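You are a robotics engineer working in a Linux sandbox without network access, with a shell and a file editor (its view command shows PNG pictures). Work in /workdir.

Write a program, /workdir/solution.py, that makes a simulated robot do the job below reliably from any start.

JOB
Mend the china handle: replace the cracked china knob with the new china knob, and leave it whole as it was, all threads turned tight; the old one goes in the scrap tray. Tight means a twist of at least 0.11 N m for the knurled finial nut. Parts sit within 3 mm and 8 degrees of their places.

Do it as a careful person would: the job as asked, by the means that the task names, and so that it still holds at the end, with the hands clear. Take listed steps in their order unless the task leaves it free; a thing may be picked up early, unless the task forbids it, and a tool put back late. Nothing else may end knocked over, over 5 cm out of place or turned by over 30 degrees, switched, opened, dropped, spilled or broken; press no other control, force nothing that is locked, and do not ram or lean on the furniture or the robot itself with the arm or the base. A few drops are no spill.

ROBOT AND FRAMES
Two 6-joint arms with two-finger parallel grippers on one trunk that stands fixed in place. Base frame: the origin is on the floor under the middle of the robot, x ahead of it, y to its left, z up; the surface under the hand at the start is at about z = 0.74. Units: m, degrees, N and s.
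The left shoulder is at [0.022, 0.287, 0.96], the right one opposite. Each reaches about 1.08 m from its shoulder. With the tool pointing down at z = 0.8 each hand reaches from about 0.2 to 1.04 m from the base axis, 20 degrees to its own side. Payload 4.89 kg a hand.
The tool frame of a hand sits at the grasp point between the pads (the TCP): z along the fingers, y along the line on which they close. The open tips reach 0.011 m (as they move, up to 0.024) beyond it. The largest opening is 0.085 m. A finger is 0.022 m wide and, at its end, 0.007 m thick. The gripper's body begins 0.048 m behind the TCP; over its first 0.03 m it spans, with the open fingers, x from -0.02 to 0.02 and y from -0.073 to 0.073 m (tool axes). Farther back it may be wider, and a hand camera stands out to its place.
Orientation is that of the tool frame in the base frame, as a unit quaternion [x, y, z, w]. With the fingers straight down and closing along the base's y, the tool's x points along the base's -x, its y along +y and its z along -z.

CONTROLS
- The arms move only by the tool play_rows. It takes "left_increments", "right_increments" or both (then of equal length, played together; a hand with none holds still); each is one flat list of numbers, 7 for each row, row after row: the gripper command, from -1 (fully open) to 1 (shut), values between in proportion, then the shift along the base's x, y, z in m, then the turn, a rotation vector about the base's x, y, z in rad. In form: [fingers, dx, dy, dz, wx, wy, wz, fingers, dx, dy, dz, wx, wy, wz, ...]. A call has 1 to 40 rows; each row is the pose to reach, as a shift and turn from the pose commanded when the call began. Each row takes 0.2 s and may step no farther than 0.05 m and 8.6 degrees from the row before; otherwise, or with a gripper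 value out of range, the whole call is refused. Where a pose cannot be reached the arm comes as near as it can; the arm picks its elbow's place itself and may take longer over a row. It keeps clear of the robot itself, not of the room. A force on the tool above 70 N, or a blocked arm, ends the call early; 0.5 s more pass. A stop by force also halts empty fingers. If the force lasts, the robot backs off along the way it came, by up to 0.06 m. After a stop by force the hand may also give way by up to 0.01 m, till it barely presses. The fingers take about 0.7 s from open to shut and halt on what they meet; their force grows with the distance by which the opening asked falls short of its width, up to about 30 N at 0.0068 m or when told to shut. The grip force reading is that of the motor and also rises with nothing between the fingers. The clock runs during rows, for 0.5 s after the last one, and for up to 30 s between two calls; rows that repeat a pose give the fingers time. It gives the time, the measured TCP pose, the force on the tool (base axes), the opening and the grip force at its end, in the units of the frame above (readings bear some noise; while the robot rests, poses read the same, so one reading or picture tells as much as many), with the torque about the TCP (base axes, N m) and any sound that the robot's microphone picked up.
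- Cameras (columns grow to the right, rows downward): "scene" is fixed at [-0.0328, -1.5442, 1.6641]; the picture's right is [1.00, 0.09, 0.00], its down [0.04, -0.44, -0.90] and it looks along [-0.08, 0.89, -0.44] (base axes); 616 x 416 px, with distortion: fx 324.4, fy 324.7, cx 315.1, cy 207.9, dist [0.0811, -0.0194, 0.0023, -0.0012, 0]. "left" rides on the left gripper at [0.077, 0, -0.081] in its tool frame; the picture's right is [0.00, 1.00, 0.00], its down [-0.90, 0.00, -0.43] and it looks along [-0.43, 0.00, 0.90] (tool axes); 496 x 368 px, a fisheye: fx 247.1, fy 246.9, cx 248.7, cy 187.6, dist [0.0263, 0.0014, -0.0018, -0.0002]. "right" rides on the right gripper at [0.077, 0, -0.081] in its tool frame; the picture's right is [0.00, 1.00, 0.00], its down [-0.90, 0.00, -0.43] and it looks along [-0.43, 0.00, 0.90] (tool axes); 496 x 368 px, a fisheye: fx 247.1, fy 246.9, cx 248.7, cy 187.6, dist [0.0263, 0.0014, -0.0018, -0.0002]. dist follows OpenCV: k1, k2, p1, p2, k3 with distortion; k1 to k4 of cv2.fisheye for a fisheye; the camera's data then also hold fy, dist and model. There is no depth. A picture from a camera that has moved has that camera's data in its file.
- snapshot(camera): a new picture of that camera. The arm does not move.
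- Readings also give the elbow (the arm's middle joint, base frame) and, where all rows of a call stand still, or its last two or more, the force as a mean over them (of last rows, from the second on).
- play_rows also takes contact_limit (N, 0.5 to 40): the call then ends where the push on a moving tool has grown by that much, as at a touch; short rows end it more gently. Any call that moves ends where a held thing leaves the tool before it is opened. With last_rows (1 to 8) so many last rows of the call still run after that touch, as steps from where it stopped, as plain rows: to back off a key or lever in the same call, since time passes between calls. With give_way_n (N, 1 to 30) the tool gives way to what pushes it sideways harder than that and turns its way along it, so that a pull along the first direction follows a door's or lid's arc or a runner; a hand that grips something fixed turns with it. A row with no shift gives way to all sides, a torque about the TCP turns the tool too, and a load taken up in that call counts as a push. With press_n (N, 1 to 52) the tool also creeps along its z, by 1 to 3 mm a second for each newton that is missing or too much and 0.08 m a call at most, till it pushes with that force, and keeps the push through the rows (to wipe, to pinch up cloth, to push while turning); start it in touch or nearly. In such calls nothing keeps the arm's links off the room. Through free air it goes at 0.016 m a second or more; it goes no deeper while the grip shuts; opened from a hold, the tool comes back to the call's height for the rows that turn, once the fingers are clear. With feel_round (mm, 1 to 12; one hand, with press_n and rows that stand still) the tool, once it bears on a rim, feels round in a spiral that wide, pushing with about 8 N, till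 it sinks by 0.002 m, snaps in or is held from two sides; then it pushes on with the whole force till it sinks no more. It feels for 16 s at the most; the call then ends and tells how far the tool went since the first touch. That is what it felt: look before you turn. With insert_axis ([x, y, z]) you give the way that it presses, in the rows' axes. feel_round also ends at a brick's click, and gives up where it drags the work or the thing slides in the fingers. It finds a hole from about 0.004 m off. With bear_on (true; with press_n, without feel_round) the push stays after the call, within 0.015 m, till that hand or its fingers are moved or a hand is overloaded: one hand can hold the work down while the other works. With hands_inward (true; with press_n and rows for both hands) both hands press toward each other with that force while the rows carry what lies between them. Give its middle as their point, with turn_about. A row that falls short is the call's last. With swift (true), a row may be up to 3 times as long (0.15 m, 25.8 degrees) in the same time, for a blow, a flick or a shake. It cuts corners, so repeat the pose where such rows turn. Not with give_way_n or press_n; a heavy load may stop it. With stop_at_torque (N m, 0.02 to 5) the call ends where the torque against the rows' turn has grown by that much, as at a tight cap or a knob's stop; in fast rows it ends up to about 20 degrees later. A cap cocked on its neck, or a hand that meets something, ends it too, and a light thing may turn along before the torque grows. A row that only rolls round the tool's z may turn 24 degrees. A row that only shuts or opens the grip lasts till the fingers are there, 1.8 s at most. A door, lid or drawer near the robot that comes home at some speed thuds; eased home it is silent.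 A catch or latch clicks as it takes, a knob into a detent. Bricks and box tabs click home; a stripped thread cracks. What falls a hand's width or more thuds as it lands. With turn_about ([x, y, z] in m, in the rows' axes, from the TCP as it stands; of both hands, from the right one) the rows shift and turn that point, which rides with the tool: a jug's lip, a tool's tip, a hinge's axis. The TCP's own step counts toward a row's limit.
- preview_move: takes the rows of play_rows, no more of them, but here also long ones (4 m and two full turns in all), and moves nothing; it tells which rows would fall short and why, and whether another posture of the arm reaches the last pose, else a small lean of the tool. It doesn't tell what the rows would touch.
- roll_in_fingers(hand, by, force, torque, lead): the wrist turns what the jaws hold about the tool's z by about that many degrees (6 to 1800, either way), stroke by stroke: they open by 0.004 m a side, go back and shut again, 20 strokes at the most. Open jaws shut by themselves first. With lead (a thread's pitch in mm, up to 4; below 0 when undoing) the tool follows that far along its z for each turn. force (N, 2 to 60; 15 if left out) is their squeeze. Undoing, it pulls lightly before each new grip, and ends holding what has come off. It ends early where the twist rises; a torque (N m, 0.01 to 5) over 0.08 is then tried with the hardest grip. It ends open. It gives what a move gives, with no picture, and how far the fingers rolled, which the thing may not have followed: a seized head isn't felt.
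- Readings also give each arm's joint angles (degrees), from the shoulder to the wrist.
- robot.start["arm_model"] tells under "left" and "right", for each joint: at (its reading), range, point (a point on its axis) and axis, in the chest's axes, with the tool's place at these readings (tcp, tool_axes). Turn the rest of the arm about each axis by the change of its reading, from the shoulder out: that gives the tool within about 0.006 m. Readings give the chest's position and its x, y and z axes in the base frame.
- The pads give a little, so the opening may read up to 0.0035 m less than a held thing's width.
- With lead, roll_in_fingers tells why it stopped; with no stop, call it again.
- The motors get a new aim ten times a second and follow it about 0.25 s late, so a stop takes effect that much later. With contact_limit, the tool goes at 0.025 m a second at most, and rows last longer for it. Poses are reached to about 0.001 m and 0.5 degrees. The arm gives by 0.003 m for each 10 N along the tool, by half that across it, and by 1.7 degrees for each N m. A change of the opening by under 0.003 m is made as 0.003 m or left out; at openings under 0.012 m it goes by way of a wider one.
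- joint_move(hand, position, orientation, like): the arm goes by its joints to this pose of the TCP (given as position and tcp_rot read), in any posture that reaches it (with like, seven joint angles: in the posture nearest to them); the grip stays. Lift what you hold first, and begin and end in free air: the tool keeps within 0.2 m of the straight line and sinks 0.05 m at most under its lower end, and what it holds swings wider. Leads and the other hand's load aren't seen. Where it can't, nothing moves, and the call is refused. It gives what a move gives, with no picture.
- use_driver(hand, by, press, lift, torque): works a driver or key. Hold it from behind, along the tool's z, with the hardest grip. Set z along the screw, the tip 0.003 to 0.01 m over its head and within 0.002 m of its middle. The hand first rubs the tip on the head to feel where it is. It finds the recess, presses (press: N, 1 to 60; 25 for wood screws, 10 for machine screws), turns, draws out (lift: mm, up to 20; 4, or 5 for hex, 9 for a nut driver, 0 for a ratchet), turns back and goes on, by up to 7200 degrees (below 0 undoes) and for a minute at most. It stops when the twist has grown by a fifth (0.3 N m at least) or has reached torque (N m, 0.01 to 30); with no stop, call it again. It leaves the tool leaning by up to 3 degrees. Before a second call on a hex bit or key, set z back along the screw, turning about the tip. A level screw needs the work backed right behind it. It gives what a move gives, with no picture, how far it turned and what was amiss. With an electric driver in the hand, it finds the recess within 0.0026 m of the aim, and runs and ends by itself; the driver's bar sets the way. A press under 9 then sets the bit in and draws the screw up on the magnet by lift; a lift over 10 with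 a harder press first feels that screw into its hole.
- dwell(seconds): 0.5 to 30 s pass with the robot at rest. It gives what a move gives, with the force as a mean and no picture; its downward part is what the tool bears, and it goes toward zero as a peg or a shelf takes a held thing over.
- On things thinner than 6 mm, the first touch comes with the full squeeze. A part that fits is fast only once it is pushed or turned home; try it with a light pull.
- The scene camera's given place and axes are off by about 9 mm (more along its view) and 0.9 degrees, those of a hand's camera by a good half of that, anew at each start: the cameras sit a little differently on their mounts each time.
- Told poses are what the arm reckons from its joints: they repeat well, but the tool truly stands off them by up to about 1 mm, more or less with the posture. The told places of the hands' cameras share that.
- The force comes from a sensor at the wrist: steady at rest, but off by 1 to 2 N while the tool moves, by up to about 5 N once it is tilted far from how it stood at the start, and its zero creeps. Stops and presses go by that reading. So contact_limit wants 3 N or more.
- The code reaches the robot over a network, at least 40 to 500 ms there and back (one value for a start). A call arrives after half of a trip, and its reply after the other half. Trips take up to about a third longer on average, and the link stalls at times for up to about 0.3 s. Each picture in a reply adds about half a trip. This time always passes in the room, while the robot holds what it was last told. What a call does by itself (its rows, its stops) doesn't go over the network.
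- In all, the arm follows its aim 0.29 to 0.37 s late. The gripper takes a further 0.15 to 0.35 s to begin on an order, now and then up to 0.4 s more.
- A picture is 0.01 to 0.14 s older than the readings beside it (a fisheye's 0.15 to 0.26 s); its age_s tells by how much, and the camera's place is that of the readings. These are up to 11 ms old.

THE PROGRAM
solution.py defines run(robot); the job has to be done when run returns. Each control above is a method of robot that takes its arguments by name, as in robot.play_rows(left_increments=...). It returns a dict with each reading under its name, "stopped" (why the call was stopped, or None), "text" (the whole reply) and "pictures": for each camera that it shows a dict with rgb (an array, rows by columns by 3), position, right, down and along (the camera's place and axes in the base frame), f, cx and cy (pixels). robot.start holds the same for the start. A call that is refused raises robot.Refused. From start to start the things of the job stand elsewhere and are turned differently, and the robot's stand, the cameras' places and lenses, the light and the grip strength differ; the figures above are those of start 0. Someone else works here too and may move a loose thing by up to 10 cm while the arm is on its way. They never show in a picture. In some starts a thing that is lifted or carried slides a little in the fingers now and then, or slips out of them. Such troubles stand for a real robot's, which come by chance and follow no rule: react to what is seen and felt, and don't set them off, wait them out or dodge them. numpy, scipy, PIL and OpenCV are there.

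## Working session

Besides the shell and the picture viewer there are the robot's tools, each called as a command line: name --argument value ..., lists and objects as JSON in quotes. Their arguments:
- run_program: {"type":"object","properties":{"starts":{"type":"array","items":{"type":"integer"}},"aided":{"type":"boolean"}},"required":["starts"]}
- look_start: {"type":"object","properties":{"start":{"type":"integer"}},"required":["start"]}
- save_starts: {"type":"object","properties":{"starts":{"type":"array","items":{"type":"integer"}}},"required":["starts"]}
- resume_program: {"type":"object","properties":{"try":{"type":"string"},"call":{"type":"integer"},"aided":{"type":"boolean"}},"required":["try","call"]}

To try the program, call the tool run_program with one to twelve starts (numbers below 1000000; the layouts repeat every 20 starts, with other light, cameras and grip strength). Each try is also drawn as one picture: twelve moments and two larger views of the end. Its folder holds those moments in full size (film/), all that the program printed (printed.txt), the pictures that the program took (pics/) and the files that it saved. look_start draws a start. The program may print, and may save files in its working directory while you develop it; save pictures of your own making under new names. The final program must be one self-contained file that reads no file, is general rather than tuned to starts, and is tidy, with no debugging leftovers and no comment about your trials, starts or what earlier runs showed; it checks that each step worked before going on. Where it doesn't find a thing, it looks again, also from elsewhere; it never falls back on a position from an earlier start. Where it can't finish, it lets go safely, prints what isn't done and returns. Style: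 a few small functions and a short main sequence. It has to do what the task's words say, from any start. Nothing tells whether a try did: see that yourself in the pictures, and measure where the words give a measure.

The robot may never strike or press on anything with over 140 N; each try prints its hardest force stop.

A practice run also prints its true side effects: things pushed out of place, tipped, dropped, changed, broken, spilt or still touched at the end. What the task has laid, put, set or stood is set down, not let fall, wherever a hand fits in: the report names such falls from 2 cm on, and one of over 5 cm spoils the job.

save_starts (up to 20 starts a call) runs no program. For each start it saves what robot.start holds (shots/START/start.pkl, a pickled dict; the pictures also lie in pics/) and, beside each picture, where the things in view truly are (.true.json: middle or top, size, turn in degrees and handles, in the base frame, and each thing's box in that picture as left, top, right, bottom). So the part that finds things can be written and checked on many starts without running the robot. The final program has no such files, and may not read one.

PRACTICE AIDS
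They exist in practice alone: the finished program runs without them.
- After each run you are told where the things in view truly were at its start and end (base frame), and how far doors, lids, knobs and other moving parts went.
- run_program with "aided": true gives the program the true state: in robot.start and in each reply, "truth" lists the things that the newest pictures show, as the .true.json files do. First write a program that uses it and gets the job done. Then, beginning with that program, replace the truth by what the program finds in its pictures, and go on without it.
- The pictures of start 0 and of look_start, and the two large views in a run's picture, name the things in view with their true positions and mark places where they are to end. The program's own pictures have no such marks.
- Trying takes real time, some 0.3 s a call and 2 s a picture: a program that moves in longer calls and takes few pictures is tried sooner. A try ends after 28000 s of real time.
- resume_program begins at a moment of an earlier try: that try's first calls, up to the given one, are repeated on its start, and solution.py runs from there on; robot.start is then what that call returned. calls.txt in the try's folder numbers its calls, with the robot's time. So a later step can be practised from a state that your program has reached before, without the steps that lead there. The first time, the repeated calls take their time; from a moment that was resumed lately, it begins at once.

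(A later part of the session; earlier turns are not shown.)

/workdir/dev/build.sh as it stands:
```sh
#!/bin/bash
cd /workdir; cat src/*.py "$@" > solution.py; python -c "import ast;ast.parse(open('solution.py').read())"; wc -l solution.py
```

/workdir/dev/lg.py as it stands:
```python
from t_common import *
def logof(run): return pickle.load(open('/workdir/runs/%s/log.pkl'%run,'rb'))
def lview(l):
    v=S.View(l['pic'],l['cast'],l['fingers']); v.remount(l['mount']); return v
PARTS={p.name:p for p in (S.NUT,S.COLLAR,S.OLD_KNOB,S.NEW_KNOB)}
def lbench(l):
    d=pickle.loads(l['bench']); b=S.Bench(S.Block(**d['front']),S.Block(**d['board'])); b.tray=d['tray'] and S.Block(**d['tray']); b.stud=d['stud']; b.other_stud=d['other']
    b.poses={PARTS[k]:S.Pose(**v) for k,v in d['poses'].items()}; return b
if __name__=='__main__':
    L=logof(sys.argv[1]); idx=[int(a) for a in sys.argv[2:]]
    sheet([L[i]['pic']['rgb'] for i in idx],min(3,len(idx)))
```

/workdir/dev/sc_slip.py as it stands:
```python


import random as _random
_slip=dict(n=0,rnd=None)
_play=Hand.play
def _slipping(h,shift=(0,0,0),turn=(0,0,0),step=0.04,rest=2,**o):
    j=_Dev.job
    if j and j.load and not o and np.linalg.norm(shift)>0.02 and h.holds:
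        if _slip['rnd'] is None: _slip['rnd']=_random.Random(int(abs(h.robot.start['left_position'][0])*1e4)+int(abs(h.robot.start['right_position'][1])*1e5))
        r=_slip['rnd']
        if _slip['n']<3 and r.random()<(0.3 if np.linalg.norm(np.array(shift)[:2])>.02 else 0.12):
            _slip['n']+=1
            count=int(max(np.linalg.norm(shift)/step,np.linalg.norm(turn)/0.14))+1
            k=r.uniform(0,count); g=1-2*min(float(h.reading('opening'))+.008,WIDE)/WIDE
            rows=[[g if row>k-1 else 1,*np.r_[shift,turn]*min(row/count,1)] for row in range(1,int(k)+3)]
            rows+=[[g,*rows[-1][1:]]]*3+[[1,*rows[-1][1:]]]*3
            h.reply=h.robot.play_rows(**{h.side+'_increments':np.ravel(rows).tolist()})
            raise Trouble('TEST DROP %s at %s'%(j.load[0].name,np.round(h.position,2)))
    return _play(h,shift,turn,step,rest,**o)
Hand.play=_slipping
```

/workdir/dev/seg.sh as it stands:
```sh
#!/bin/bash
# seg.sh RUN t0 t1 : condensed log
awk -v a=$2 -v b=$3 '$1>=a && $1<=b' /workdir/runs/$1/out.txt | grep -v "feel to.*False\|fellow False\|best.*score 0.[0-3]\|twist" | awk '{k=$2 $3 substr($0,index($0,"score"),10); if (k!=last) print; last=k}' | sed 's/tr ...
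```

```bash
cd /workdir && grep -v "best\|fellow" runs/038_start65/out.txt | awk '$1>=425 && $1<=560' | cut -c1-190; echo; grep -v "best\|fellow" runs/038_start65/out.txt | awk '$1>=1060 && $1<=1180' | cut -c1-190;  for d in runs/038_*; do echo $d; grep " twist (" $d/out.txt | awk '{printf "%s ", $NF} END {print ""}' | cut -c1-900; done
```

```text
 425.6 #125 feel to 929.0 False [611.0, 80.0, 929.2] open 0.0227 19.8 F [-0.1, -0.6, -0.3]
 427.3 #126 >> trouble: TEST DROP ('collar', np.True_) at [611.0, 80.0, 929.2] [611.0, 80.0, 929.2]
 436.3 #131 tray [622.9, -129.4, 770.6] [0.622, -0.13, 0.76]
 446.0 #137 choose [610.4, 79.5, 910.4] yaw -45 lean 0 open 0.037 cost 2.03
 454.5 #142 fit [31] collar at [610.3, 79.6, 887.5] tilt 0 head -147 score 0.96 ERR [0.3, 0.6, -0.5] true tilt 0 moved [-0.1, 0.1, 0.0]
 460.2 #144 feel to 910.4 False [610.8, 79.1, 910.7] open 0.0375 0.0 F [-0.3, -0.4, 0.5]
 464.4 #146 feel to 922.8 False [610.7, 79.2, 923.9] open 0.0 9.7 F [0.4, -0.3, 2.9]
 464.4 #146 >> trouble: the collar slipped out of the fingers [610.7, 79.2, 923.9]
 473.0 #151 tray [622.6, -129.2, 770.6] [0.622, -0.13, 0.76]
 482.7 #157 choose [610.6, 79.5, 910.4] yaw -90 lean 0 open 0.037 cost 2.07
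 491.8 #162 fit [35] collar at [610.5, 79.1, 887.5] tilt 0 head 43 score 0.92 ERR [0.5, 0.1, -0.5] true tilt 0 moved [-0.1, -0.3, 0.0]
 497.3 #164 feel to 910.4 False [610.3, 79.3, 910.6] open 0.0367 0.0 F [-0.3, -0.1, 0.6]
 501.5 #166 feel to 922.5 False [610.1, 79.6, 922.0] open 0.0227 19.6 F [-0.2, -1.1, -0.3]
 501.5 #167 fit [36] cracked knob at [610.7, 79.7, 874.2] tilt 0 head -109 score 0.54 ERR [-0.3, 0.7, 0.2] true tilt 0 moved [0.1, -0.2, 0.1]
 501.5 #167 fit [36] cracked knob at [610.5, 79.9, 886.1] tilt 0 head 131 score 0.40 ERR [-0.5, 0.9, 12.1] true tilt 0 moved [-0.1, -0.0, 0.0]
 503.9 #168 feel to 938.0 False [610.0, 79.3, 938.3] open 0.0227 19.4 F [0.6, -0.5, -0.4]
 505.2 #170 right hand would fall short: row 3, 4, 5 (row 3: joint 6 at its end (1 is at the shoulder); short by 0.002 m and 131.0 degrees; another posture of the arm reaches the last pose)
 505.2 #171 choose [588.0, 135.0, 880.3] yaw -90 lean 0 open 0.035 cost 1.00
 506.9 #172 >> trouble: stopped in row 4 (right hand): the held thing left the tool; the commanded pose is now the measured one [587.2, 135.4, 963.8]
 515.2 #176 tray [622.8, -129.3, 770.6] [0.622, -0.13, 0.76]
 538.2 #187 >> done: take off the collar
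 541.3 #189 choose [610.6, 79.9, 890.6] yaw 45 lean 0 open 0.053 cost 0.25
 554.4 #195 fit [40] cracked knob at [611.7, 79.2, 874.1] tilt 0 head -25 score 0.86 ERR [0.6, 0.2, 0.1] true tilt 0 moved [1.1, -0.7, -0.0]
 559.9 #197 feel to 890.6 False [611.2, 79.3, 891.1] open 0.0535 0.0 F [-0.2, -0.4, 0.7]

1077.2 #445 fit [68, 69, 70] collar at [611.4, 81.1, 887.3] tilt 0 head -53 score 0.84 ERR [0.4, 0.1, -0.7] true tilt 0 moved [-0.0, 0.0, -0.3]
1077.2 #445 check_stud True [611.4, 81.1, 853.6] drawer [0.61, 0.135, 0.829]
1077.2 #445 >> done: fit the collar
1078.7 #447 choose [634.3, 134.3, 879.9] yaw -90 lean 0 open 0.031 cost 1.36
1087.5 #452 fit [71] nut at [633.0, 135.3, 860.6] tilt 0 head -126 score 0.93 ERR [1.0, 0.3, -0.4] true tilt 0 moved [-1.3, 1.0, 0.0]
1093.2 #454 feel to 879.9 False [633.2, 136.2, 879.7] open 0.0312 0.1 F [-0.6, 0.3, -0.4]
1097.2 #456 feel to 891.7 False [633.9, 136.0, 891.0] open 0.016 19.6 F [-0.1, -0.4, -0.8]
1098.5 #457 >> trouble: stopped in row 4 (right hand): the held thing left the tool; the commanded pose is now the measured one [633.7, 135.8, 964.1]
1106.8 #461 tray [622.8, -129.7, 770.6] [0.622, -0.13, 0.76]
1128.8 #473 right hand would fall short: row 3, 4, 5 (row 3: joint 6 at its end (1 is at the shoulder); short by 0.001 m and 129.0 degrees; another posture of the arm reaches the last pose)
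1128.8 #474 choose [634.2, 133.7, 879.8] yaw 75 lean 0 open 0.031 cost 1.68
1145.5 #481 fit [75] nut at [634.9, 134.1, 860.4] tilt 0 head -111 score 0.97 ERR [1.9, 0.1, -0.6] true tilt 0 moved [0.7, 0.4, 0.0]
1151.2 #483 feel to 879.8 False [634.8, 134.1, 880.1] open 0.0307 0.1 F [-0.2, -0.1, 0.1]
1155.2 #485 feel to 891.2 False [635.1, 134.0, 891.7] open 0.0168 19.6 F [-0.5, -0.4, -0.8]
1166.6 #490 feel to 920.9 True [611.6, 86.6, 925.0] open 0.0168 20.1 F [-0.2, -0.1, 0.0]
1171.3 #493 feel to 920.0 True [611.4, 80.2, 923.2] open 0.0168 19.7 F [-0.6, -0.3, 0.0]
runs/038_start63
0.03 0.03 0.03 0.02 0.12 0.15 0.16 0.15 0.11 0.17 0.16 0.12 0.11 0.12 0.1 0.09 0.08 0.06 0.08 0.04 0.02 0.06 0.05 0.08 0.16 0.16 0.18 0.18 
runs/038_start65
0.0 0.0 0.0 0.0 0.14 0.11 0.12 0.1 0.1 0.07 0.05 0.07 0.06 0.05 0.04 0.03 0.03 -0.02 -0.02 0.01 0.05 0.07 0.1 0.15 0.11 0.1 0.09 0.12 0.08 0.1 0.06 0.07 0.04 0.04 0.04 0.01 0.0 -0.01 -0.01 0.04 0.07 0.08 
runs/038_start66
0.01 0.01 0.01 0.01 0.06 0.04 0.03 -0.03 0.0 0.02 0.06 0.11 0.13 0.17 0.18 
runs/038_start69
-0.02 -0.02 -0.01 -0.02 0.11 0.14 0.1 0.05 0.05 0.04 0.04 0.09 0.1 0.16 0.19 
```

```bash
cd /workdir && dev/build.sh dev/wrap.py dev/sc_slip.py
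```

```text
1307 solution.py
```

run_program --starts '[40,44,47,51,53,56,58,59]' --aided true

```text
start 40: the program ran to its end; ended at 1270 s after 424 calls; force stops 0; side effects: none; picture: runs/039_start40/film.png
truly, at the start (base frame, m): china knob middle [0.54, -0.149, 0.762], turned 58.0 degrees; brass collar middle [0.61, -0.02, 0.888], turned -90.0 degrees; knurled finial nut middle [0.61, -0.02, 0.901], turned -90.0 degrees; cracked china knob middle [0.61, -0.02, 0.87], turned -90.0 degrees; scrap tray top [0.544, -0.25, 0.753], turned 86.0 degrees; painted drawer middle [0.61, 0.035, 0.829], turned -90.0 degrees; drawer work board middle [0.63, 0.0, 0.759], turned -90.0 degrees; drawer knob leaflet middle [0.903, -0.017, 0.873], turned -84.0 degrees; scrap tray middle [0.544, -0.25, 0.76], turned 86.0 degrees
truly, at the end (base frame, m): china knob middle [0.611, -0.02, 0.87], turned 176.0 degrees; brass collar middle [0.611, -0.02, 0.888], turned 36.0 degrees; knurled finial nut middle [0.611, -0.02, 0.901], turned -110.0 degrees; cracked china knob middle [0.544, -0.251, 0.766], turned -46.0 degrees; scrap tray top [0.544, -0.25, 0.753], turned 86.0 degrees; scrap tray middle [0.544, -0.25, 0.76], turned 86.0 degrees; painted drawer middle [0.61, 0.035, 0.829], turned -90.0 degrees; drawer work board middle [0.63, 0.0, 0.759], turned -90.0 degrees; drawer knob leaflet middle [0.903, -0.017, 0.873], turned -84.0 degrees
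349 trouble: TEST DROP collar at [0.62 0.02 0.96]
496 trouble: TEST DROP new knob at [ 0.6  -0.04  0.96]
553 trouble: TEST DROP new knob at [ 0.61 -0.01  0.96]

start 44: the program ran to its end; ended at 816 s after 282 calls; force stops 0; side effects: none; picture: runs/039_start44/film.png
truly, at the start (base frame, m): china knob middle [0.64, -0.005, 0.762], turned -86.0 degrees; brass collar middle [0.56, 0.03, 0.888], turned -90.0 degrees; knurled finial nut middle [0.56, 0.03, 0.901], turned -90.0 degrees; cracked china knob middle [0.56, 0.03, 0.87], turned -90.0 degrees; scrap tray top [0.611, -0.118, 0.753], turned 95.0 degrees; painted drawer middle [0.56, 0.085, 0.829], turned -90.0 degrees; scrap tray middle [0.611, -0.118, 0.76], turned 95.0 degrees; drawer work board middle [0.58, 0.05, 0.759], turned -90.0 degrees
truly, at the end (base frame, m): china knob middle [0.561, 0.03, 0.87], turned -86.0 degrees; brass collar middle [0.595, 0.083, 0.865], turned 180.0 degrees; knurled finial nut middle [0.537, 0.085, 0.863], turned 163.0 degrees; cracked china knob middle [0.61, -0.118, 0.766], turned -38.0 degrees; scrap tray top [0.611, -0.118, 0.753], turned 95.0 degrees; painted drawer middle [0.56, 0.086, 0.829], turned -90.0 degrees; drawer work board middle [0.58, 0.05, 0.759], turned -90.0 degrees; scrap tray middle [0.611, -0.118, 0.76], turned 95.0 degrees; drawer knob leaflet middle [0.857, 0.066, 0.873], turned -88.0 degrees
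324 trouble: stopped in row 3 (right hand): the held thing left the tool; the commanded pose is now the
442 trouble: the knob clings to the collar
482 trouble: TEST DROP collar at [0.56 0.03 0.96]
528 trouble: TEST DROP collar at [0.56 0.03 0.96]
785 trouble: TEST DROP collar at [0.57 0.05 0.96]
811 trouble: there is no room for the hand
816 trouble: there is no room for the hand
816 trouble: there is no room for the hand
816 trouble: there is no room for the hand
816 trouble: there is no room for the hand
816 trouble: there is no room for the hand
816 trouble: there is no room for the hand
816 not done: fit the collar
816 not done: screw the nut on
816 not done: turn the nut tight
816 not done: see that the cracked knob still lies in the tray

start 47: the program ran to its end; ended at 1595 s after 580 calls; force stops 0; side effects: none; picture: runs/039_start47/film.png
truly, at the start (base frame, m): china knob middle [0.614, -0.045, 0.762], turned -139.0 degrees; brass collar middle [0.66, 0.18, 0.888], turned -90.0 degrees; knurled finial nut middle [0.66, 0.18, 0.901], turned -90.0 degrees; cracked china knob middle [0.66, 0.18, 0.87], turned -90.0 degrees; scrap tray top [0.73, 0.0, 0.753], turned -90.0 degrees; painted drawer middle [0.66, 0.235, 0.829], turned -90.0 degrees; drawer work board middle [0.68, 0.2, 0.759], turned -90.0 degrees; scrap tray middle [0.73, 0.0, 0.76], turned -90.0 degrees
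truly, at the end (base frame, m): china knob middle [0.66, 0.179, 0.87], turned 106.0 degrees; brass collar middle [0.66, 0.179, 0.888], turned 41.0 degrees; knurled finial nut middle [0.661, 0.179, 0.901], turned -127.0 degrees; cracked china knob middle [0.729, 0.0, 0.766], turned -46.0 degrees; scrap tray top [0.73, 0.0, 0.753], turned -90.0 degrees; scrap tray middle [0.73, 0.0, 0.76], turned -90.0 degrees; drawer knob leaflet middle [0.919, 0.122, 0.873], turned -88.0 degrees; painted drawer middle [0.661, 0.234, 0.829], turned -90.0 degrees; drawer work board middle [0.68, 0.2, 0.759], turned -90.0 degrees
384 trouble: the knob clings to the collar
548 trouble: TEST DROP new knob at [0.63 0.03 0.93]
615 trouble: TEST DROP new knob at [0.63 0.03 0.9 ]
768 trouble: TEST DROP new knob at [0.49 0.04 0.96]

start 51: the program ran to its end; ended at 1074 s after 368 calls; force stops 0; side effects: none; picture: runs/039_start51/film.png
truly, at the start (base frame, m): china knob middle [0.477, -0.151, 0.762], turned 45.0 degrees; brass collar middle [0.56, 0.03, 0.888], turned -90.0 degrees; knurled finial nut middle [0.56, 0.03, 0.901], turned -90.0 degrees; cracked china knob middle [0.56, 0.03, 0.87], turned -90.0 degrees; scrap tray top [0.587, -0.154, 0.753], turned -71.0 degrees; painted drawer middle [0.56, 0.085, 0.829], turned -90.0 degrees; scrap tray middle [0.587, -0.154, 0.76], turned -71.0 degrees; drawer work board middle [0.58, 0.05, 0.759], turned -90.0 degrees; drawer knob leaflet middle [0.813, -0.02, 0.873], turned -91.0 degrees
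truly, at the end (base frame, m): china knob middle [0.561, 0.029, 0.87], turned 45.0 degrees; brass collar middle [0.56, 0.03, 0.888], turned 102.0 degrees; knurled finial nut middle [0.561, 0.03, 0.901], turned 58.0 degrees; cracked china knob middle [0.587, -0.153, 0.766], turned -45.0 degrees; scrap tray top [0.587, -0.154, 0.753], turned -71.0 degrees; scrap tray middle [0.587, -0.154, 0.76], turned -71.0 degrees; painted drawer middle [0.561, 0.085, 0.829], turned -90.0 degrees; drawer knob leaflet middle [0.813, -0.02, 0.873], turned -91.0 degrees; drawer work board middle [0.58, 0.05, 0.759], turned -90.0 degrees
552 trouble: TEST DROP collar at [0.58 0.07 0.96]
608 trouble: TEST DROP collar at [0.57 0.06 0.96]
736 trouble: TEST DROP nut at [0.54 0.07 0.96]

start 53: the program ran to its end; ended at 962 s after 295 calls; force stops 0; side effects: none; picture: runs/039_start53/film.png
truly, at the start (base frame, m): china knob middle [0.497, -0.03, 0.753], turned -119.0 degrees; brass collar middle [0.61, 0.13, 0.888], turned -90.0 degrees; knurled finial nut middle [0.61, 0.13, 0.901], turned -90.0 degrees; cracked china knob middle [0.61, 0.13, 0.87], turned -90.0 degrees; scrap tray top [0.607, -0.07, 0.753], turned 113.0 degrees; painted drawer middle [0.61, 0.185, 0.829], turned -90.0 degrees; scrap tray middle [0.607, -0.07, 0.76], turned 113.0 degrees; drawer work board middle [0.63, 0.15, 0.759], turned -90.0 degrees
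truly, at the end (base frame, m): china knob middle [0.609, 0.129, 0.87], turned -119.0 degrees; brass collar middle [0.609, 0.129, 0.888], turned -100.0 degrees; knurled finial nut middle [0.61, 0.129, 0.901], turned 57.0 degrees; cracked china knob middle [0.606, -0.072, 0.766], turned -16.0 degrees; scrap tray top [0.607, -0.07, 0.753], turned 113.0 degrees; scrap tray middle [0.607, -0.07, 0.76], turned 113.0 degrees; painted drawer middle [0.61, 0.184, 0.829], turned -90.0 degrees; drawer work board middle [0.63, 0.15, 0.759], turned -90.0 degrees; drawer knob leaflet middle [0.894, 0.14, 0.873], turned -83.0 degrees
366 trouble: TEST DROP collar at [0.63 0.18 0.96]

start 56: the program ran to its end; ended at 1119 s after 372 calls; force stops 0; side effects: none; picture: runs/039_start56/film.png
truly, at the start (base frame, m): china knob middle [0.477, -0.113, 0.762], turned -64.0 degrees; brass collar middle [0.56, 0.03, 0.888], turned -90.0 degrees; knurled finial nut middle [0.56, 0.03, 0.901], turned -90.0 degrees; cracked china knob middle [0.56, 0.03, 0.87], turned -90.0 degrees; scrap tray top [0.611, -0.115, 0.753], turned -145.0 degrees; scrap tray middle [0.611, -0.115, 0.76], turned -145.0 degrees; painted drawer middle [0.56, 0.085, 0.829], turned -90.0 degrees; drawer work board middle [0.58, 0.05, 0.759], turned -90.0 degrees
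truly, at the end (base frame, m): china knob middle [0.56, 0.031, 0.87], turned -79.0 degrees; brass collar middle [0.56, 0.031, 0.888], turned -73.0 degrees; knurled finial nut middle [0.56, 0.03, 0.901], turned 53.0 degrees; cracked china knob middle [0.611, -0.114, 0.766], turned -97.0 degrees; scrap tray top [0.611, -0.115, 0.753], turned -145.0 degrees; scrap tray middle [0.611, -0.115, 0.76], turned -145.0 degrees; painted drawer middle [0.56, 0.085, 0.829], turned -90.0 degrees; drawer knob leaflet middle [0.834, -0.028, 0.873], turned -87.0 degrees; drawer work board middle [0.58, 0.05, 0.759], turned -90.0 degrees
316 trouble: TEST DROP nut at [0.54 0.08 0.96]
378 trouble: the knob clings to the collar
423 trouble: TEST DROP collar at [0.57 0.05 0.96]
485 trouble: TEST DROP cracked knob at [ 0.61 -0.04  0.98]

start 58: the program ran to its end; ended at 1439 s after 548 calls; force stops 0; side effects: none; picture: runs/039_start58/film.png
truly, at the start (base frame, m): china knob middle [0.592, -0.114, 0.762], turned -94.0 degrees; brass collar middle [0.61, 0.08, 0.888], turned -90.0 degrees; knurled finial nut middle [0.61, 0.08, 0.901], turned -90.0 degrees; cracked china knob middle [0.61, 0.08, 0.87], turned -90.0 degrees; scrap tray top [0.68, -0.1, 0.753], turned -90.0 degrees; painted drawer middle [0.61, 0.135, 0.829], turned -90.0 degrees; drawer knob leaflet middle [0.882, 0.156, 0.873], turned -92.0 degrees; scrap tray middle [0.68, -0.1, 0.76], turned -90.0 degrees; drawer work board middle [0.63, 0.1, 0.759], turned -90.0 degrees
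truly, at the end (base frame, m): china knob middle [0.61, 0.08, 0.87], turned -94.0 degrees; brass collar middle [0.61, 0.081, 0.888], turned 143.0 degrees; knurled finial nut middle [0.61, 0.081, 0.901], turned 70.0 degrees; cracked china knob middle [0.674, -0.123, 0.772], turned -119.0 degrees; scrap tray top [0.68, -0.126, 0.753], turned -94.0 degrees; scrap tray middle [0.68, -0.126, 0.76], turned -94.0 degrees; painted drawer middle [0.61, 0.136, 0.829], turned -90.0 degrees; drawer work board middle [0.63, 0.1, 0.759], turned -90.0 degrees; drawer knob leaflet middle [0.884, 0.157, 0.873], turned -92.0 degrees
337 trouble: TEST DROP collar at [0.61 0.08 0.96]
428 trouble: TEST DROP cracked knob at [0.65 0.02 0.97]
484 trouble: TEST DROP cracked knob at [0.63 0.03 0.96]
542 trouble: stopped in row 8 (right hand): the held thing left the tool; the commanded pose is now the
856 trouble: the fingers met something above the cracked knob

start 59: the program ran to its end; ended at 1261 s after 404 calls; force stops 0; side effects: none; picture: runs/039_start59/film.png
truly, at the start (base frame, m): china knob middle [0.542, -0.068, 0.759], turned -97.0 degrees; brass collar middle [0.66, 0.08, 0.888], turned -90.0 degrees; knurled finial nut middle [0.66, 0.08, 0.901], turned -90.0 degrees; cracked china knob middle [0.66, 0.08, 0.87], turned -90.0 degrees; scrap tray top [0.705, -0.074, 0.753], turned 71.0 degrees; painted drawer middle [0.66, 0.135, 0.829], turned -90.0 degrees; scrap tray middle [0.705, -0.074, 0.76], turned 71.0 degrees; drawer work board middle [0.68, 0.1, 0.759], turned -90.0 degrees
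truly, at the end (base frame, m): china knob middle [0.661, 0.08, 0.87], turned 136.0 degrees; brass collar middle [0.66, 0.08, 0.888], turned -106.0 degrees; knurled finial nut middle [0.66, 0.08, 0.901], turned 70.0 degrees; cracked china knob middle [0.698, -0.07, 0.766], turned -174.0 degrees; scrap tray top [0.699, -0.07, 0.753], turned 72.0 degrees; scrap tray middle [0.699, -0.07, 0.76], turned 72.0 degrees; painted drawer middle [0.66, 0.135, 0.829], turned -90.0 degrees; drawer work board middle [0.68, 0.1, 0.759], turned -90.0 degrees; drawer knob leaflet middle [0.947, 0.047, 0.873], turned -96.0 degrees
390 trouble: TEST DROP collar at [0.68 0.13 0.96]
459 trouble: TEST DROP cracked knob at [ 0.73 -0.07  0.98]
566 trouble: TEST DROP cracked knob at [ 0.61 -0.04  0.96]
```

```bash
cd /workdir && awk '$1>=770' runs/039_start44/out.txt | cut -c1-220 | head -50; echo; dev/seg.sh 039_start58 420 960 150
```

```text
 775.1 #263 feel to 878.7 False [583.0, 84.8, 878.6] open 0.0367 0.0 F [0.0, 0.6, 0.6]
 779.4 #265 feel to 890.6 False [583.1, 84.7, 890.5] open 0.0218 21.8 F [0.0, -0.1, -0.2]
 785.3 #267 short [582.9, 84.8, 963.5] -> [560.4, 35.5, 963.2] err [5.3, 12.2, -0.1] dt 4.3 [31.6, 28.8, 0.0, 80.1, 109.0, 90.2, 54.0] [0.3, 0.3, 0.5] 
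 785.3 #267 >> trouble: TEST DROP collar at [0.57 0.05 0.96] [565.7, 47.7, 963.1]
 792.6 #271 tray [610.8, -116.8, 770.2] [0.611, -0.118, 0.76]
 810.6 #281 best [49, 50] collar at [561.1, 41.4, 846.6] tilt 45 head -97 score 0.94 ERR [-33.9, -41.6, -18.4] true tilt 90
 810.6 #281 best [49, 50] collar at [598.4, 85.2, 873.0] tilt 82 head -86 score 0.48 ERR [3.4, 2.2, 8.0] true tilt 90
 810.6 #281 best [49, 50] collar at [561.1, 41.4, 863.5] tilt 0 head 0 score 0.00 ERR [-33.9, -41.6, -1.5] true tilt 90
 810.6 #281 best [49, 50] nut at [561.3, 43.2, 852.0] tilt 55 head 145 score 0.91 ERR [23.0, -40.9, -9.9] true tilt 0
 810.6 #281 fellow False wear 0.68
 810.6 #281 >> trouble: there is no room for the hand [565.7, 47.6, 921.7]
 815.7 #282 >> trouble: there is no room for the hand [565.6, 47.5, 963.4]
 815.7 #282 >> trouble: there is no room for the hand [565.6, 47.5, 963.4]
 815.7 #282 >> trouble: there is no room for the hand [565.6, 47.5, 963.4]
 815.7 #282 >> trouble: there is no room for the hand [565.6, 47.5, 963.4]
 815.7 #282 >> trouble: there is no room for the hand [565.6, 47.5, 963.4]
 815.7 #282 >> trouble: there is no room for the hand [565.6, 47.5, 963.4]
 815.7 #282 >> not done: fit the collar
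 815.7 #282 >> not done: screw the nut on
 815.7 #282 >> not done: turn the nut tight
 815.7 #282 >> not done: see that the cracked knob still lies in the tray

 428.2 #128 short [609.9, 81.7, 964.6] -> [730.1, -98.9, 994.1] err [-79.7, 120.5, -20.2] dt 2.9 [26.3, 34.9, 0.0, 68.8, 103.8, 89.9, 56.3] [-0.2, -0.
 428.2 #128 >> trouble: TEST DROP cracked knob at [0.65 0.02 0.97] [650.4, 21.6, 973.9]
 434.9 #132 tray [680.2, -98.7, 771.1] [0.68, -0.1, 0.76]
 436.3 #134 tray [680.2, -98.6, 771.1] [0.68, -0.1, 0.76]
 454.7 #144 best [27, 28] cracked knob at [633.5, 33.9, 871.5] tilt 52 head -84 score 0.85 ERR [0.2, 1.1, 0.1] tt 50
 454.7 #145 choose [633.9, 29.7, 888.2] yaw -85 lean 15 open 0.053 cost 0.42
 471.4 #151 fit [29] cracked knob at [633.6, 34.2, 872.2] tilt 52 head -84 score 0.81 ERR [0.3, 1.3, 0.7] tt 50
 484.2 #156 >> trouble: TEST DROP cracked knob at [0.63 0.03 0.96] [633.8, 29.4, 964.2]
 492.3 #160 tray [680.2, -98.7, 771.1] [0.68, -0.1, 0.76]
 493.7 #162 tray [680.3, -98.7, 771.1] [0.68, -0.1, 0.76]
 511.9 #172 best [32, 33] cracked knob at [633.6, 34.9, 871.7] tilt 52 head -84 score 0.84 ERR [0.3, 1.0, 0.2] tt 50
 511.9 #172 best [32, 33] cracked knob at [633.6, 34.9, 871.7] tilt 52 head -84 score 0.83 ERR [0.3, 1.0, 0.2] tt 50
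 511.9 #173 choose [634.0, 30.6, 888.2] yaw 95 lean -15 open 0.053 cost 0.46
 528.1 #179 fit [34] cracked knob at [633.5, 34.7, 872.2] tilt 52 head -84 score 0.90 ERR [0.2, 0.8, 0.7] tt 50
 541.8 #185 short [634.4, 30.0, 963.8] -> [730.3, -98.7, 994.1] err [-33.2, 45.1, -10.1] dt 2.3 [18.1, 32.0, 0.0, 73.1, 108.8, 86.0, -14.9] [0.3, 0.0,
 541.8 #185 >> trouble: stopped in row 8 (right hand): the held thing left the tool; the commanded pose is now the measured one [697.1, -53.6, 984.0]
 548.7 #189 tray [680.9, -124.8, 771.1] [0.68, -0.126, 0.76]
 550.1 #191 tray [680.6, -124.9, 771.1] [0.68, -0.126, 0.76]
 833.1 #329 best [68, 69] cracked knob at [780.6, 87.7, 751.8] tilt 129 head 2 score 0.52 ERR [2.5, 1.6, -6.7] tt 125
 833.1 #329 best [68, 69] cracked knob at [777.7, 87.7, 757.4] tilt 132 head 2 score 0.67 ERR [-0.3, 1.6, -1.0] tt 125
 833.1 #329 best [68, 69] cracked knob at [777.7, 87.6, 757.4] tilt 132 head 2 score 0.66 ERR [-0.3, 1.5, -0.9] tt 125
 833.1 #330 choose [775.4, 87.7, 773.8] yaw 0 lean -8 open 0.053 cost 25.75
 850.7 #336 fit [70] cracked knob at [778.3, 87.4, 757.5] tilt 132 head 2 score 0.65 ERR [0.3, 1.3, -0.9] tt 125
 856.4 #338 feel to 773.9 True [775.2, 87.6, 776.2] open 0.0531 0.0 F [0.0, -0.9, 0.7]
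 856.4 #338 >> trouble: the fingers met something above the cracked knob [775.2, 87.6, 776.2]
 860.8 #341 tray [680.8, -125.2, 771.1] [0.68, -0.126, 0.76]
 889.1 #353 best [72, 73] cracked knob at [778.0, 87.8, 757.4] tilt 131 head 1 score 0.65 ERR [-0.0, 1.7, -1.0] tt 125
 889.1 #353 best [72, 73] cracked knob at [778.0, 87.8, 757.4] tilt 131 head 1 score 0.66 ERR [-0.0, 1.7, -1.0] tt 125
 889.1 #354 choose [773.7, 87.8, 773.5] yaw 180 lean 15 open 0.053 cost 25.99
 912.5 #361 fit [74] cracked knob at [778.2, 87.4, 757.6] tilt 131 head 1 score 0.61 ERR [0.2, 1.3, -0.8] tt 125
 930.9 #369 tray [680.7, -124.4, 771.1] [0.68, -0.126, 0.76]
 930.9 #370 choose [671.2, -118.9, 785.0] yaw 150 lean 42 open 0.051 cost 0.94
 954.2 #376 feel to 773.0 True [671.1, -118.3, 783.9] open 0.0389 27.2 F [0.5, -1.8, 3.0]
```

View /workdir/runs/039_start44/film.png

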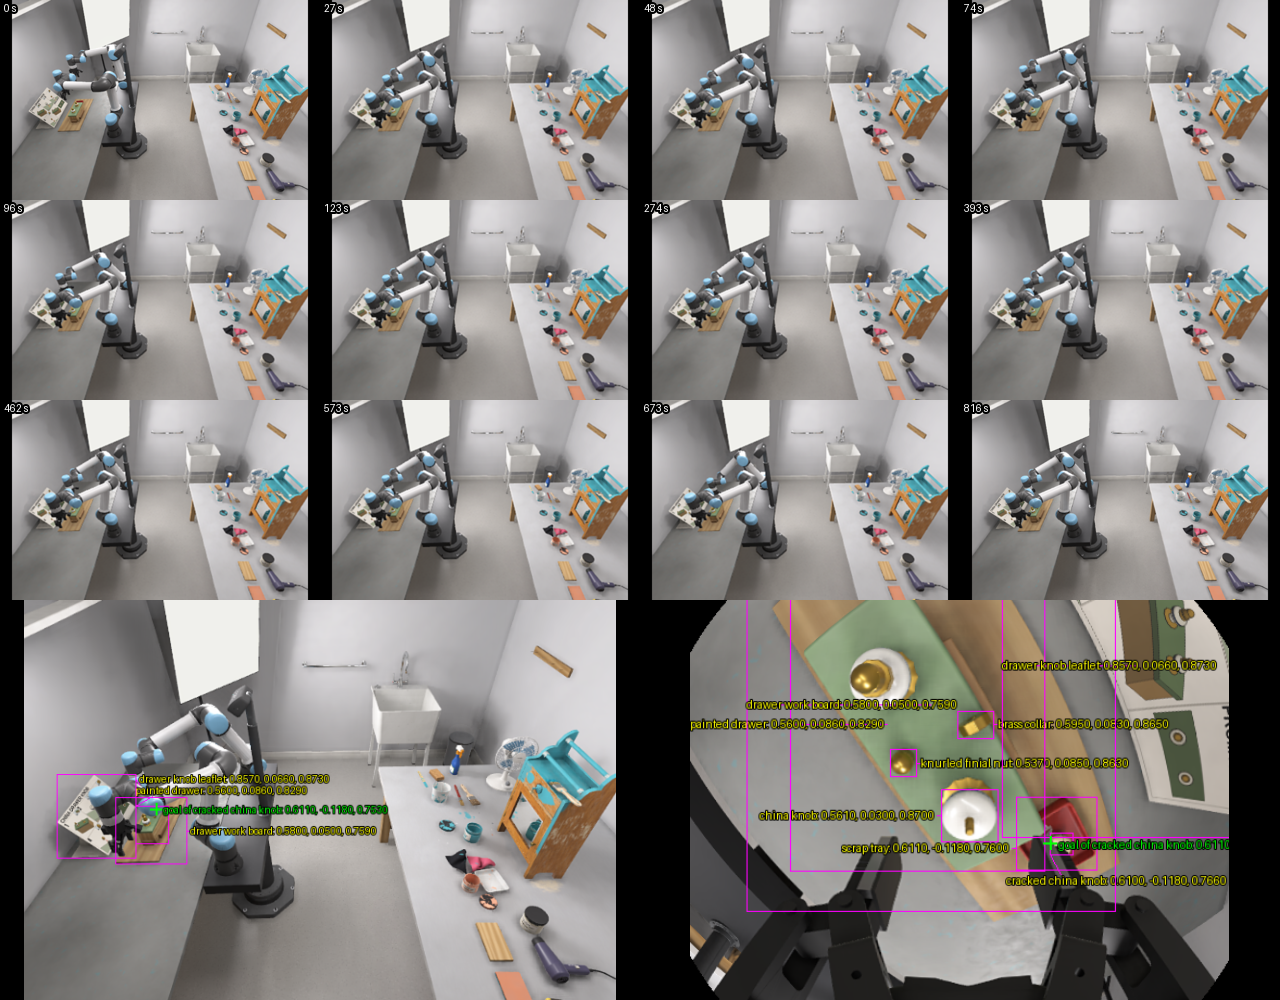

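```bash
cd /workdir && cat src/b_vis.py; cat dev/t_insp.py
```

```text
# ---------------------------------------------------------------- pictures

def colour_cast(picture):
    """The camera's tint, taken from the grey bench that fills much of the picture."""
    rgb = picture["rgb"].reshape(-1, 3).astype(np.float32)
    rgb = rgb[(rgb.min(1) > 50) & (rgb.max(1) < 235)]
    tint = rgb / rgb.mean(1, keepdims=True)
    return np.median(tint[np.ptp(tint, axis=1) < 0.25], axis=0)


class View:
    """A hand camera's picture, split into channels in which each material stands out."""

    def __init__(self, picture, cast, fingers=()):
        self.picture = picture
        self.fingers = fingers
        self.axes = np.column_stack([picture["right"], picture["down"], picture["along"]])
        self.remount(np.zeros(6))
        untinted = np.minimum(picture["rgb"] / cast, 255 / cast.max()).astype(np.float32)
        self.rgb = cv2.GaussianBlur(untinted, (0, 0), 0.7)
        r, g, b = cv2.split(self.rgb)
        total = r + g + b + 40
        white = 0.16 * np.sqrt(b + 0.7 * np.maximum(b - r, 0) + 25)
        off_cream = np.hypot((g - b) / total - 0.053, (r - g) / total - 0.02)
        self.channel = {"white": white,
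                        "cream": white + 0.35 * np.exp(-(off_cream / 0.03) ** 2),
                        "brass": 2.5 * (np.minimum(r, 1.3 * g) - b) / total,
                        "blue": 4 * np.maximum(b - r, 0) / total,
                        "dark": -np.log(total),
                        "cracks": cv2.morphologyEx(np.log(total), cv2.MORPH_BLACKHAT, np.ones((5, 5), np.uint8)),
                        "green": (g - np.maximum(r, b)) / total,
                        "red": (r - 1.7 * np.maximum(g, b)) / total}

    def remount(self, mount):
        """Apply the camera's error on its mount: a shift and a turn in its own axes."""
        self.eye = self.picture["position"] + self.axes @ mount[:3]
        self.frame = self.axes @ Rotation.from_rotvec(mount[3:]).as_matrix()

    def _bent(self, angle):
        return angle * np.polyval([*self.picture["dist"][::-1], 1], angle ** 2)

    def pixels(self, points):
        p, seen = self.picture, (points - self.eye) @ self.frame
        off = np.hypot(seen[..., 0], seen[..., 1]) + 1e-12
        scale = self._bent(np.minimum(np.arctan2(off, seen[..., 2]), 1.6)) / off
        return seen[..., :2] * scale[..., None] * [p["f"], p["fy"]] + [p["cx"], p["cy"]]

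    def on_level(self, pixels, height):
        """Where the pixels' rays meet a level plane."""
        p = self.picture
        xy = (pixels - [p["cx"], p["cy"]]) / [p["f"], p["fy"]]
        off = angle = np.linalg.norm(xy, axis=1) + 1e-12
        for _ in range(6):
            angle = angle * off / self._bent(angle)
        rays = np.column_stack([unit(xy) * np.sin(angle)[:, None], np.cos(angle)]) @ self.frame.T
        return self.eye + rays * (height - self.eye[2]) / np.minimum(rays[:, 2:], -0.05)

    def without(self, bodies, colour):
        """A colour's channel with these bodies blanked out."""
        channel = self.channel[colour].copy()
        outlines = [hull_of(self.pixels(pose.place(points)))[1].round().astype(np.int32)
                    for part, pose in bodies for points in part.pieces]
        for outline, thickness in product(outlines, (cv2.FILLED, 4)):
            cv2.drawContours(channel, [outline], 0, 0, thickness)
        return channel

    def shows(self, pixels):
        """Which pixels lie within the lens's circle and clear of the fingers."""
        size = np.array(self.rgb.shape[1::-1])
        clear = ((pixels > 4) & (pixels < size - 5)).all(-1)
        clear &= np.linalg.norm(pixels - size / 2, axis=-1) < 0.5 * size[0]
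        for corners in self.fingers:
            clear &= ~within(hull_of(self.pixels(corners))[1], pixels, 1.5)
        return clear


def sample(channel, pixels):
    return cv2.remap(channel, pixels.astype(np.float32), None, cv2.INTER_LINEAR, borderMode=cv2.BORDER_REPLICATE)


def hull_of(pixels):
    order = cv2.convexHull(pixels.astype(np.float32), returnPoints=False)[:, 0]
    return order, pixels[order]


def outward(polygon):
    side = unit(np.roll(polygon, -1, 0) - polygon)
    return np.column_stack([side[:, 1], -side[:, 0]])


def within(polygon, pixels, margin):
    normals = outward(polygon)
    return (pixels @ normals.T - (polygon * normals).sum(1) < margin).all(-1)


# ---------------------------------------------------------------- fitting outlines to pictures

def silhouette(points, order, polygon):
    """Evenly spaced points round a convex piece's outline, with their normals in the picture."""
    ends = np.cumsum(np.linalg.norm(np.roll(polygon, -1, 0) - polygon, axis=1))
    at = np.linspace(0, ends[-1], 48, endpoint=False)
    side = np.searchsorted(ends, at, side="right")
    starts = np.r_[0, ends[:-1]]
    share = ((at - starts[side]) / (ends - starts)[side])[:, None]
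    between = points[order[side]] * (1 - share) + points[np.roll(order, -1)[side]] * share
    return between, outward(polygon)[side]


def edges(view, bodies, others=()):
    """The edges of the bodies that a view should show: (body's index, points, pixels, normals, channel)."""
    pieces = []
    for index, (part, pose) in enumerate([*bodies, *others]):
        for points in part.pieces:
            placed = pose.place(points)
            pieces.append((index, part, points, np.linalg.norm(placed.mean(0) - view.eye),
                           *hull_of(view.pixels(placed))))
    found = []
    for index, part, points, depth, order, polygon in pieces:
        hiders = [p[5] for p in pieces if p[5] is not polygon and (p[3] < depth or p[1].stuff == part.stuff)]
        if index < len(bodies):
            found.append((index, *silhouette(points, order, polygon), part.colour, hiders))
    for index, (part, pose) in enumerate(bodies):
        hiders = [p[5] for p in pieces if p[0] != index and p[3] < np.linalg.norm(pose.middle - view.eye)]
        for ring, beside, (out, up), channel in part.marks:
            placed = pose.place(ring)
            normal = pose.place(out * unit(ring * [1, 1, 0]) + up * UP) - pose.middle
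            facing = (unit(normal) * unit(view.eye - placed)).sum(1) > 0.25
            pixels = view.pixels(placed)
            normals = outward(pixels)
            normals = unit(normals + np.roll(normals, 1, 0))
            normals *= np.sign((normals * (view.pixels(pose.place(beside)) - pixels)).sum(1))[:, None]
            found.append((index, ring[facing], normals[facing], channel, hiders))
    for index, points, normals, channel, hiders in found:
        if len(points):
            pixels = view.pixels(bodies[index][1].place(points))
            clear = view.shows(pixels)
            for polygon in hiders:
                clear &= ~within(polygon, pixels, 1.0)
            if clear.any():
                yield index, points[clear], pixels[clear], normals[clear], channel


def nearest_step(view, channel, pixels, normals, reach):
    """Along each normal, where the channel falls most steeply, and how clearly (0 to 1)."""
    offsets = np.arange(-reach - 1.5, reach + 1.6, 0.5)
    line = sample(view.channel[channel], pixels[:, None] + normals[:, None] * offsets[:, None])
    fall = line[:, :-4] - line[:, 4:]
    offsets = offsets[2:-2]
    best = 1 + np.argmax((fall * np.exp(-0.5 * (offsets / reach) ** 2))[:, 1:-1], axis=1)
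    before, peak, after = (fall[np.arange(len(best)), best + i] for i in (-1, 0, 1))
    between = np.clip(0.5 * (before - after) / np.minimum(before - 2 * peak + after, -1e-6), -1, 1)
    return offsets[best] + 0.5 * between, np.clip((peak - 0.02) / 0.13, 0, 1)


def align(views, model, spread, reaches, others=()):
    """Fit the numbers of model(numbers) -> (bodies, mount or None), expected within spread of zero.

    Returns them with the share of the expected edges that the pictures show.
    """
    def arrange(numbers):
        bodies, mount = model(numbers)
        for view in views if mount is not None else ():
            view.remount(mount)
        return bodies

    def offsets(numbers):
        bodies = arrange(numbers)
        return np.concatenate([((view.pixels(bodies[index][1].place(points)) - pixels) * normals).sum(1)
                               for view, index, points, pixels, normals, _ in seen])

    numbers, score = np.zeros(len(spread)), 0.0
    for reach in reaches:
        bodies = arrange(numbers)
        seen = [(view, *edge) for view in views for edge in edges(view, bodies, others)]
        if sum(len(edge[2]) for edge in seen) < 12 * len(views):
            return numbers, 0.0
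        wanted, clearness = np.hstack([nearest_step(view, channel, pixels, normals, reach)
                                       for view, _, _, pixels, normals, channel in seen])
        slopes = np.column_stack([offsets(numbers + step) for step in np.diag(spread * 1e-3)]) * 1e3
        left = wanted
        for _ in range(4):
            weight = 0.5 * clearness / (1 + (left / (0.3 * reach)) ** 2) ** 2
            step = np.linalg.solve(slopes.T * weight @ slopes + np.eye(len(spread)),
                                   slopes.T * weight @ wanted - numbers / spread)
            left = wanted - slopes @ step
        numbers = numbers + step * spread
        score = np.mean(clearness * np.exp(-0.5 * left ** 2))
    arrange(numbers)
    return numbers, score


def fit_pose(views, part, guess, others=(), shift=(0.008,) * 3, turn=0.4, reaches=(8, 6, 4, 3, 2, 2)):
    """The part's pose near a guess, which may be off by about shift and turn."""
    def pose_at(numbers):
        axis = unit(guess.place(np.r_[numbers[3:], 1.0]) - guess.middle)
        return Pose(guess.middle + numbers[:3], axis)

    near = [body for body in others if apart(body[1].middle, guess.middle) < 0.07]
    numbers, score = align(views, lambda numbers: ([(part, pose_at(numbers))], None),
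                           np.array([*shift, turn, turn]), reaches, near)
    pose = pose_at(numbers)
    pose.score = score
    return pose


def best_pose(views, part, middle, others):
    """The part's pose near a point, whichever way it lies; upright where that fits as well as any."""
    upright = fit_pose(views, part, Pose(middle, UP), others, turn=0.02)
    axes = [np.sin(tilt) * heading(yaw) + np.cos(tilt) * UP
            for tilt in np.radians([50, 90, 130]) for yaw in range(0, 360, 45)]
    tried = [fit_pose(views, part, Pose(middle, axis), others, reaches=(8, 5, 3)) for axis in (UP, -UP, *axes)]
    tried.sort(key=lambda pose: -pose.score)
    lying = max((fit_pose(views, part, pose, others, reaches=(4, 3, 2, 2)) for pose in tried[:4]),
                key=lambda pose: pose.score)
    if part is COLLAR and lying.axis[2] < 0:
        lying.axis = -lying.axis
    return lying if lying.score > upright.score + 0.05 and tilt_of(lying.axis) > 5 else upright


def wear(view, pose):
    """How cracked and yellowed a knob's head looks."""
    head = rings(*((19.8 * np.cos(a), 10 * np.sin(a)) for a in np.r_[-1:-0.5:0.1, 0.5:0.9:0.05]), step=3)
    placed, normals = pose.place(head), unit(pose.place(head * [1, 1, 4]) - pose.middle)
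    facing = (normals * unit(view.eye - placed)).sum(1)
    pixels = view.pixels(placed[facing > 0.55 * facing.max()])[None]
    yellow, cracks = (sample(view.channel[name], pixels) for name in ("brass", "cracks"))
    return np.median(yellow) + np.percentile(cracks, 93)
import os; os.environ['OMP_NUM_THREADS']='1'; os.environ['OPENBLAS_NUM_THREADS']='1'
from lg import *
from multiprocessing import Pool
cv2.setNumThreads(1)
C=pickle.load(open('cases.pkl','rb'))
def one(k):
    c=C[k]; b=lbench(c['l'][1]); part=PARTS[c['name']]; b.poses.pop(part,None)
    f=S.Finder(None); f.bench=b; vs=[lview(l) for l in c['l']]; f.close_views=lambda *a:vs
    spot=c['spot'].copy(); spot[2]=b.floor(spot)+.4*part.width
    if b.on_stud(spot): spot=b.below(part,spot).middle
    t0=time.time(); ok=f.inspect(part,spot); dt=time.time()-t0
    if not ok: return k,None,0,0,0,dt
    p=b.poses[part]; cc=p.place(np.array([0,0,{'nut':.002,'collar':0}.get(part.name,-.004)]))
    te=abs(S.tilt_of(p.axis)-c['t']['tilt'])
    if part is S.COLLAR: te=min(te,abs(180-S.tilt_of(p.axis)-c['t']['tilt']))
    return k,(cc-c['t']['centre'])*1000,te,p.score,S.tilt_of(p.axis),dt
sel=[k for k,c in enumerate(C) if sys.argv[1]=='all' or (sys.argv[1]=='pos')==c['pos']] if sys.argv[1] in('all','pos','neg') else [int(a) for a in sys.argv[1:]]
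good=0; sc=[]
with Pool(2) as P: R=P.map(one,sel,1)
for k,e,te,s,ti,dt in R:
    c=C[k]; bad=(e is None and c['pos']) or (e is not None and (np.abs(e).max()>2.6 or te>12))
    if e is not None and not bad: sc.append(s)
    if bad or len(sel)<15: print(k,c['run'],c['i'],c['name'],'pos' if c['pos'] else 'NEG','err',e,'tilt %.0f/%s'%(ti,c['t']['tilt']),'score %.2f'%s)
    good+=not bad
print(good,'of',len(R),'time %.1f'%np.mean([r[-1] for r in R]),'scores',np.percentile(sc,[0,2,10,50]).round(2).tolist() if sc else '')
```

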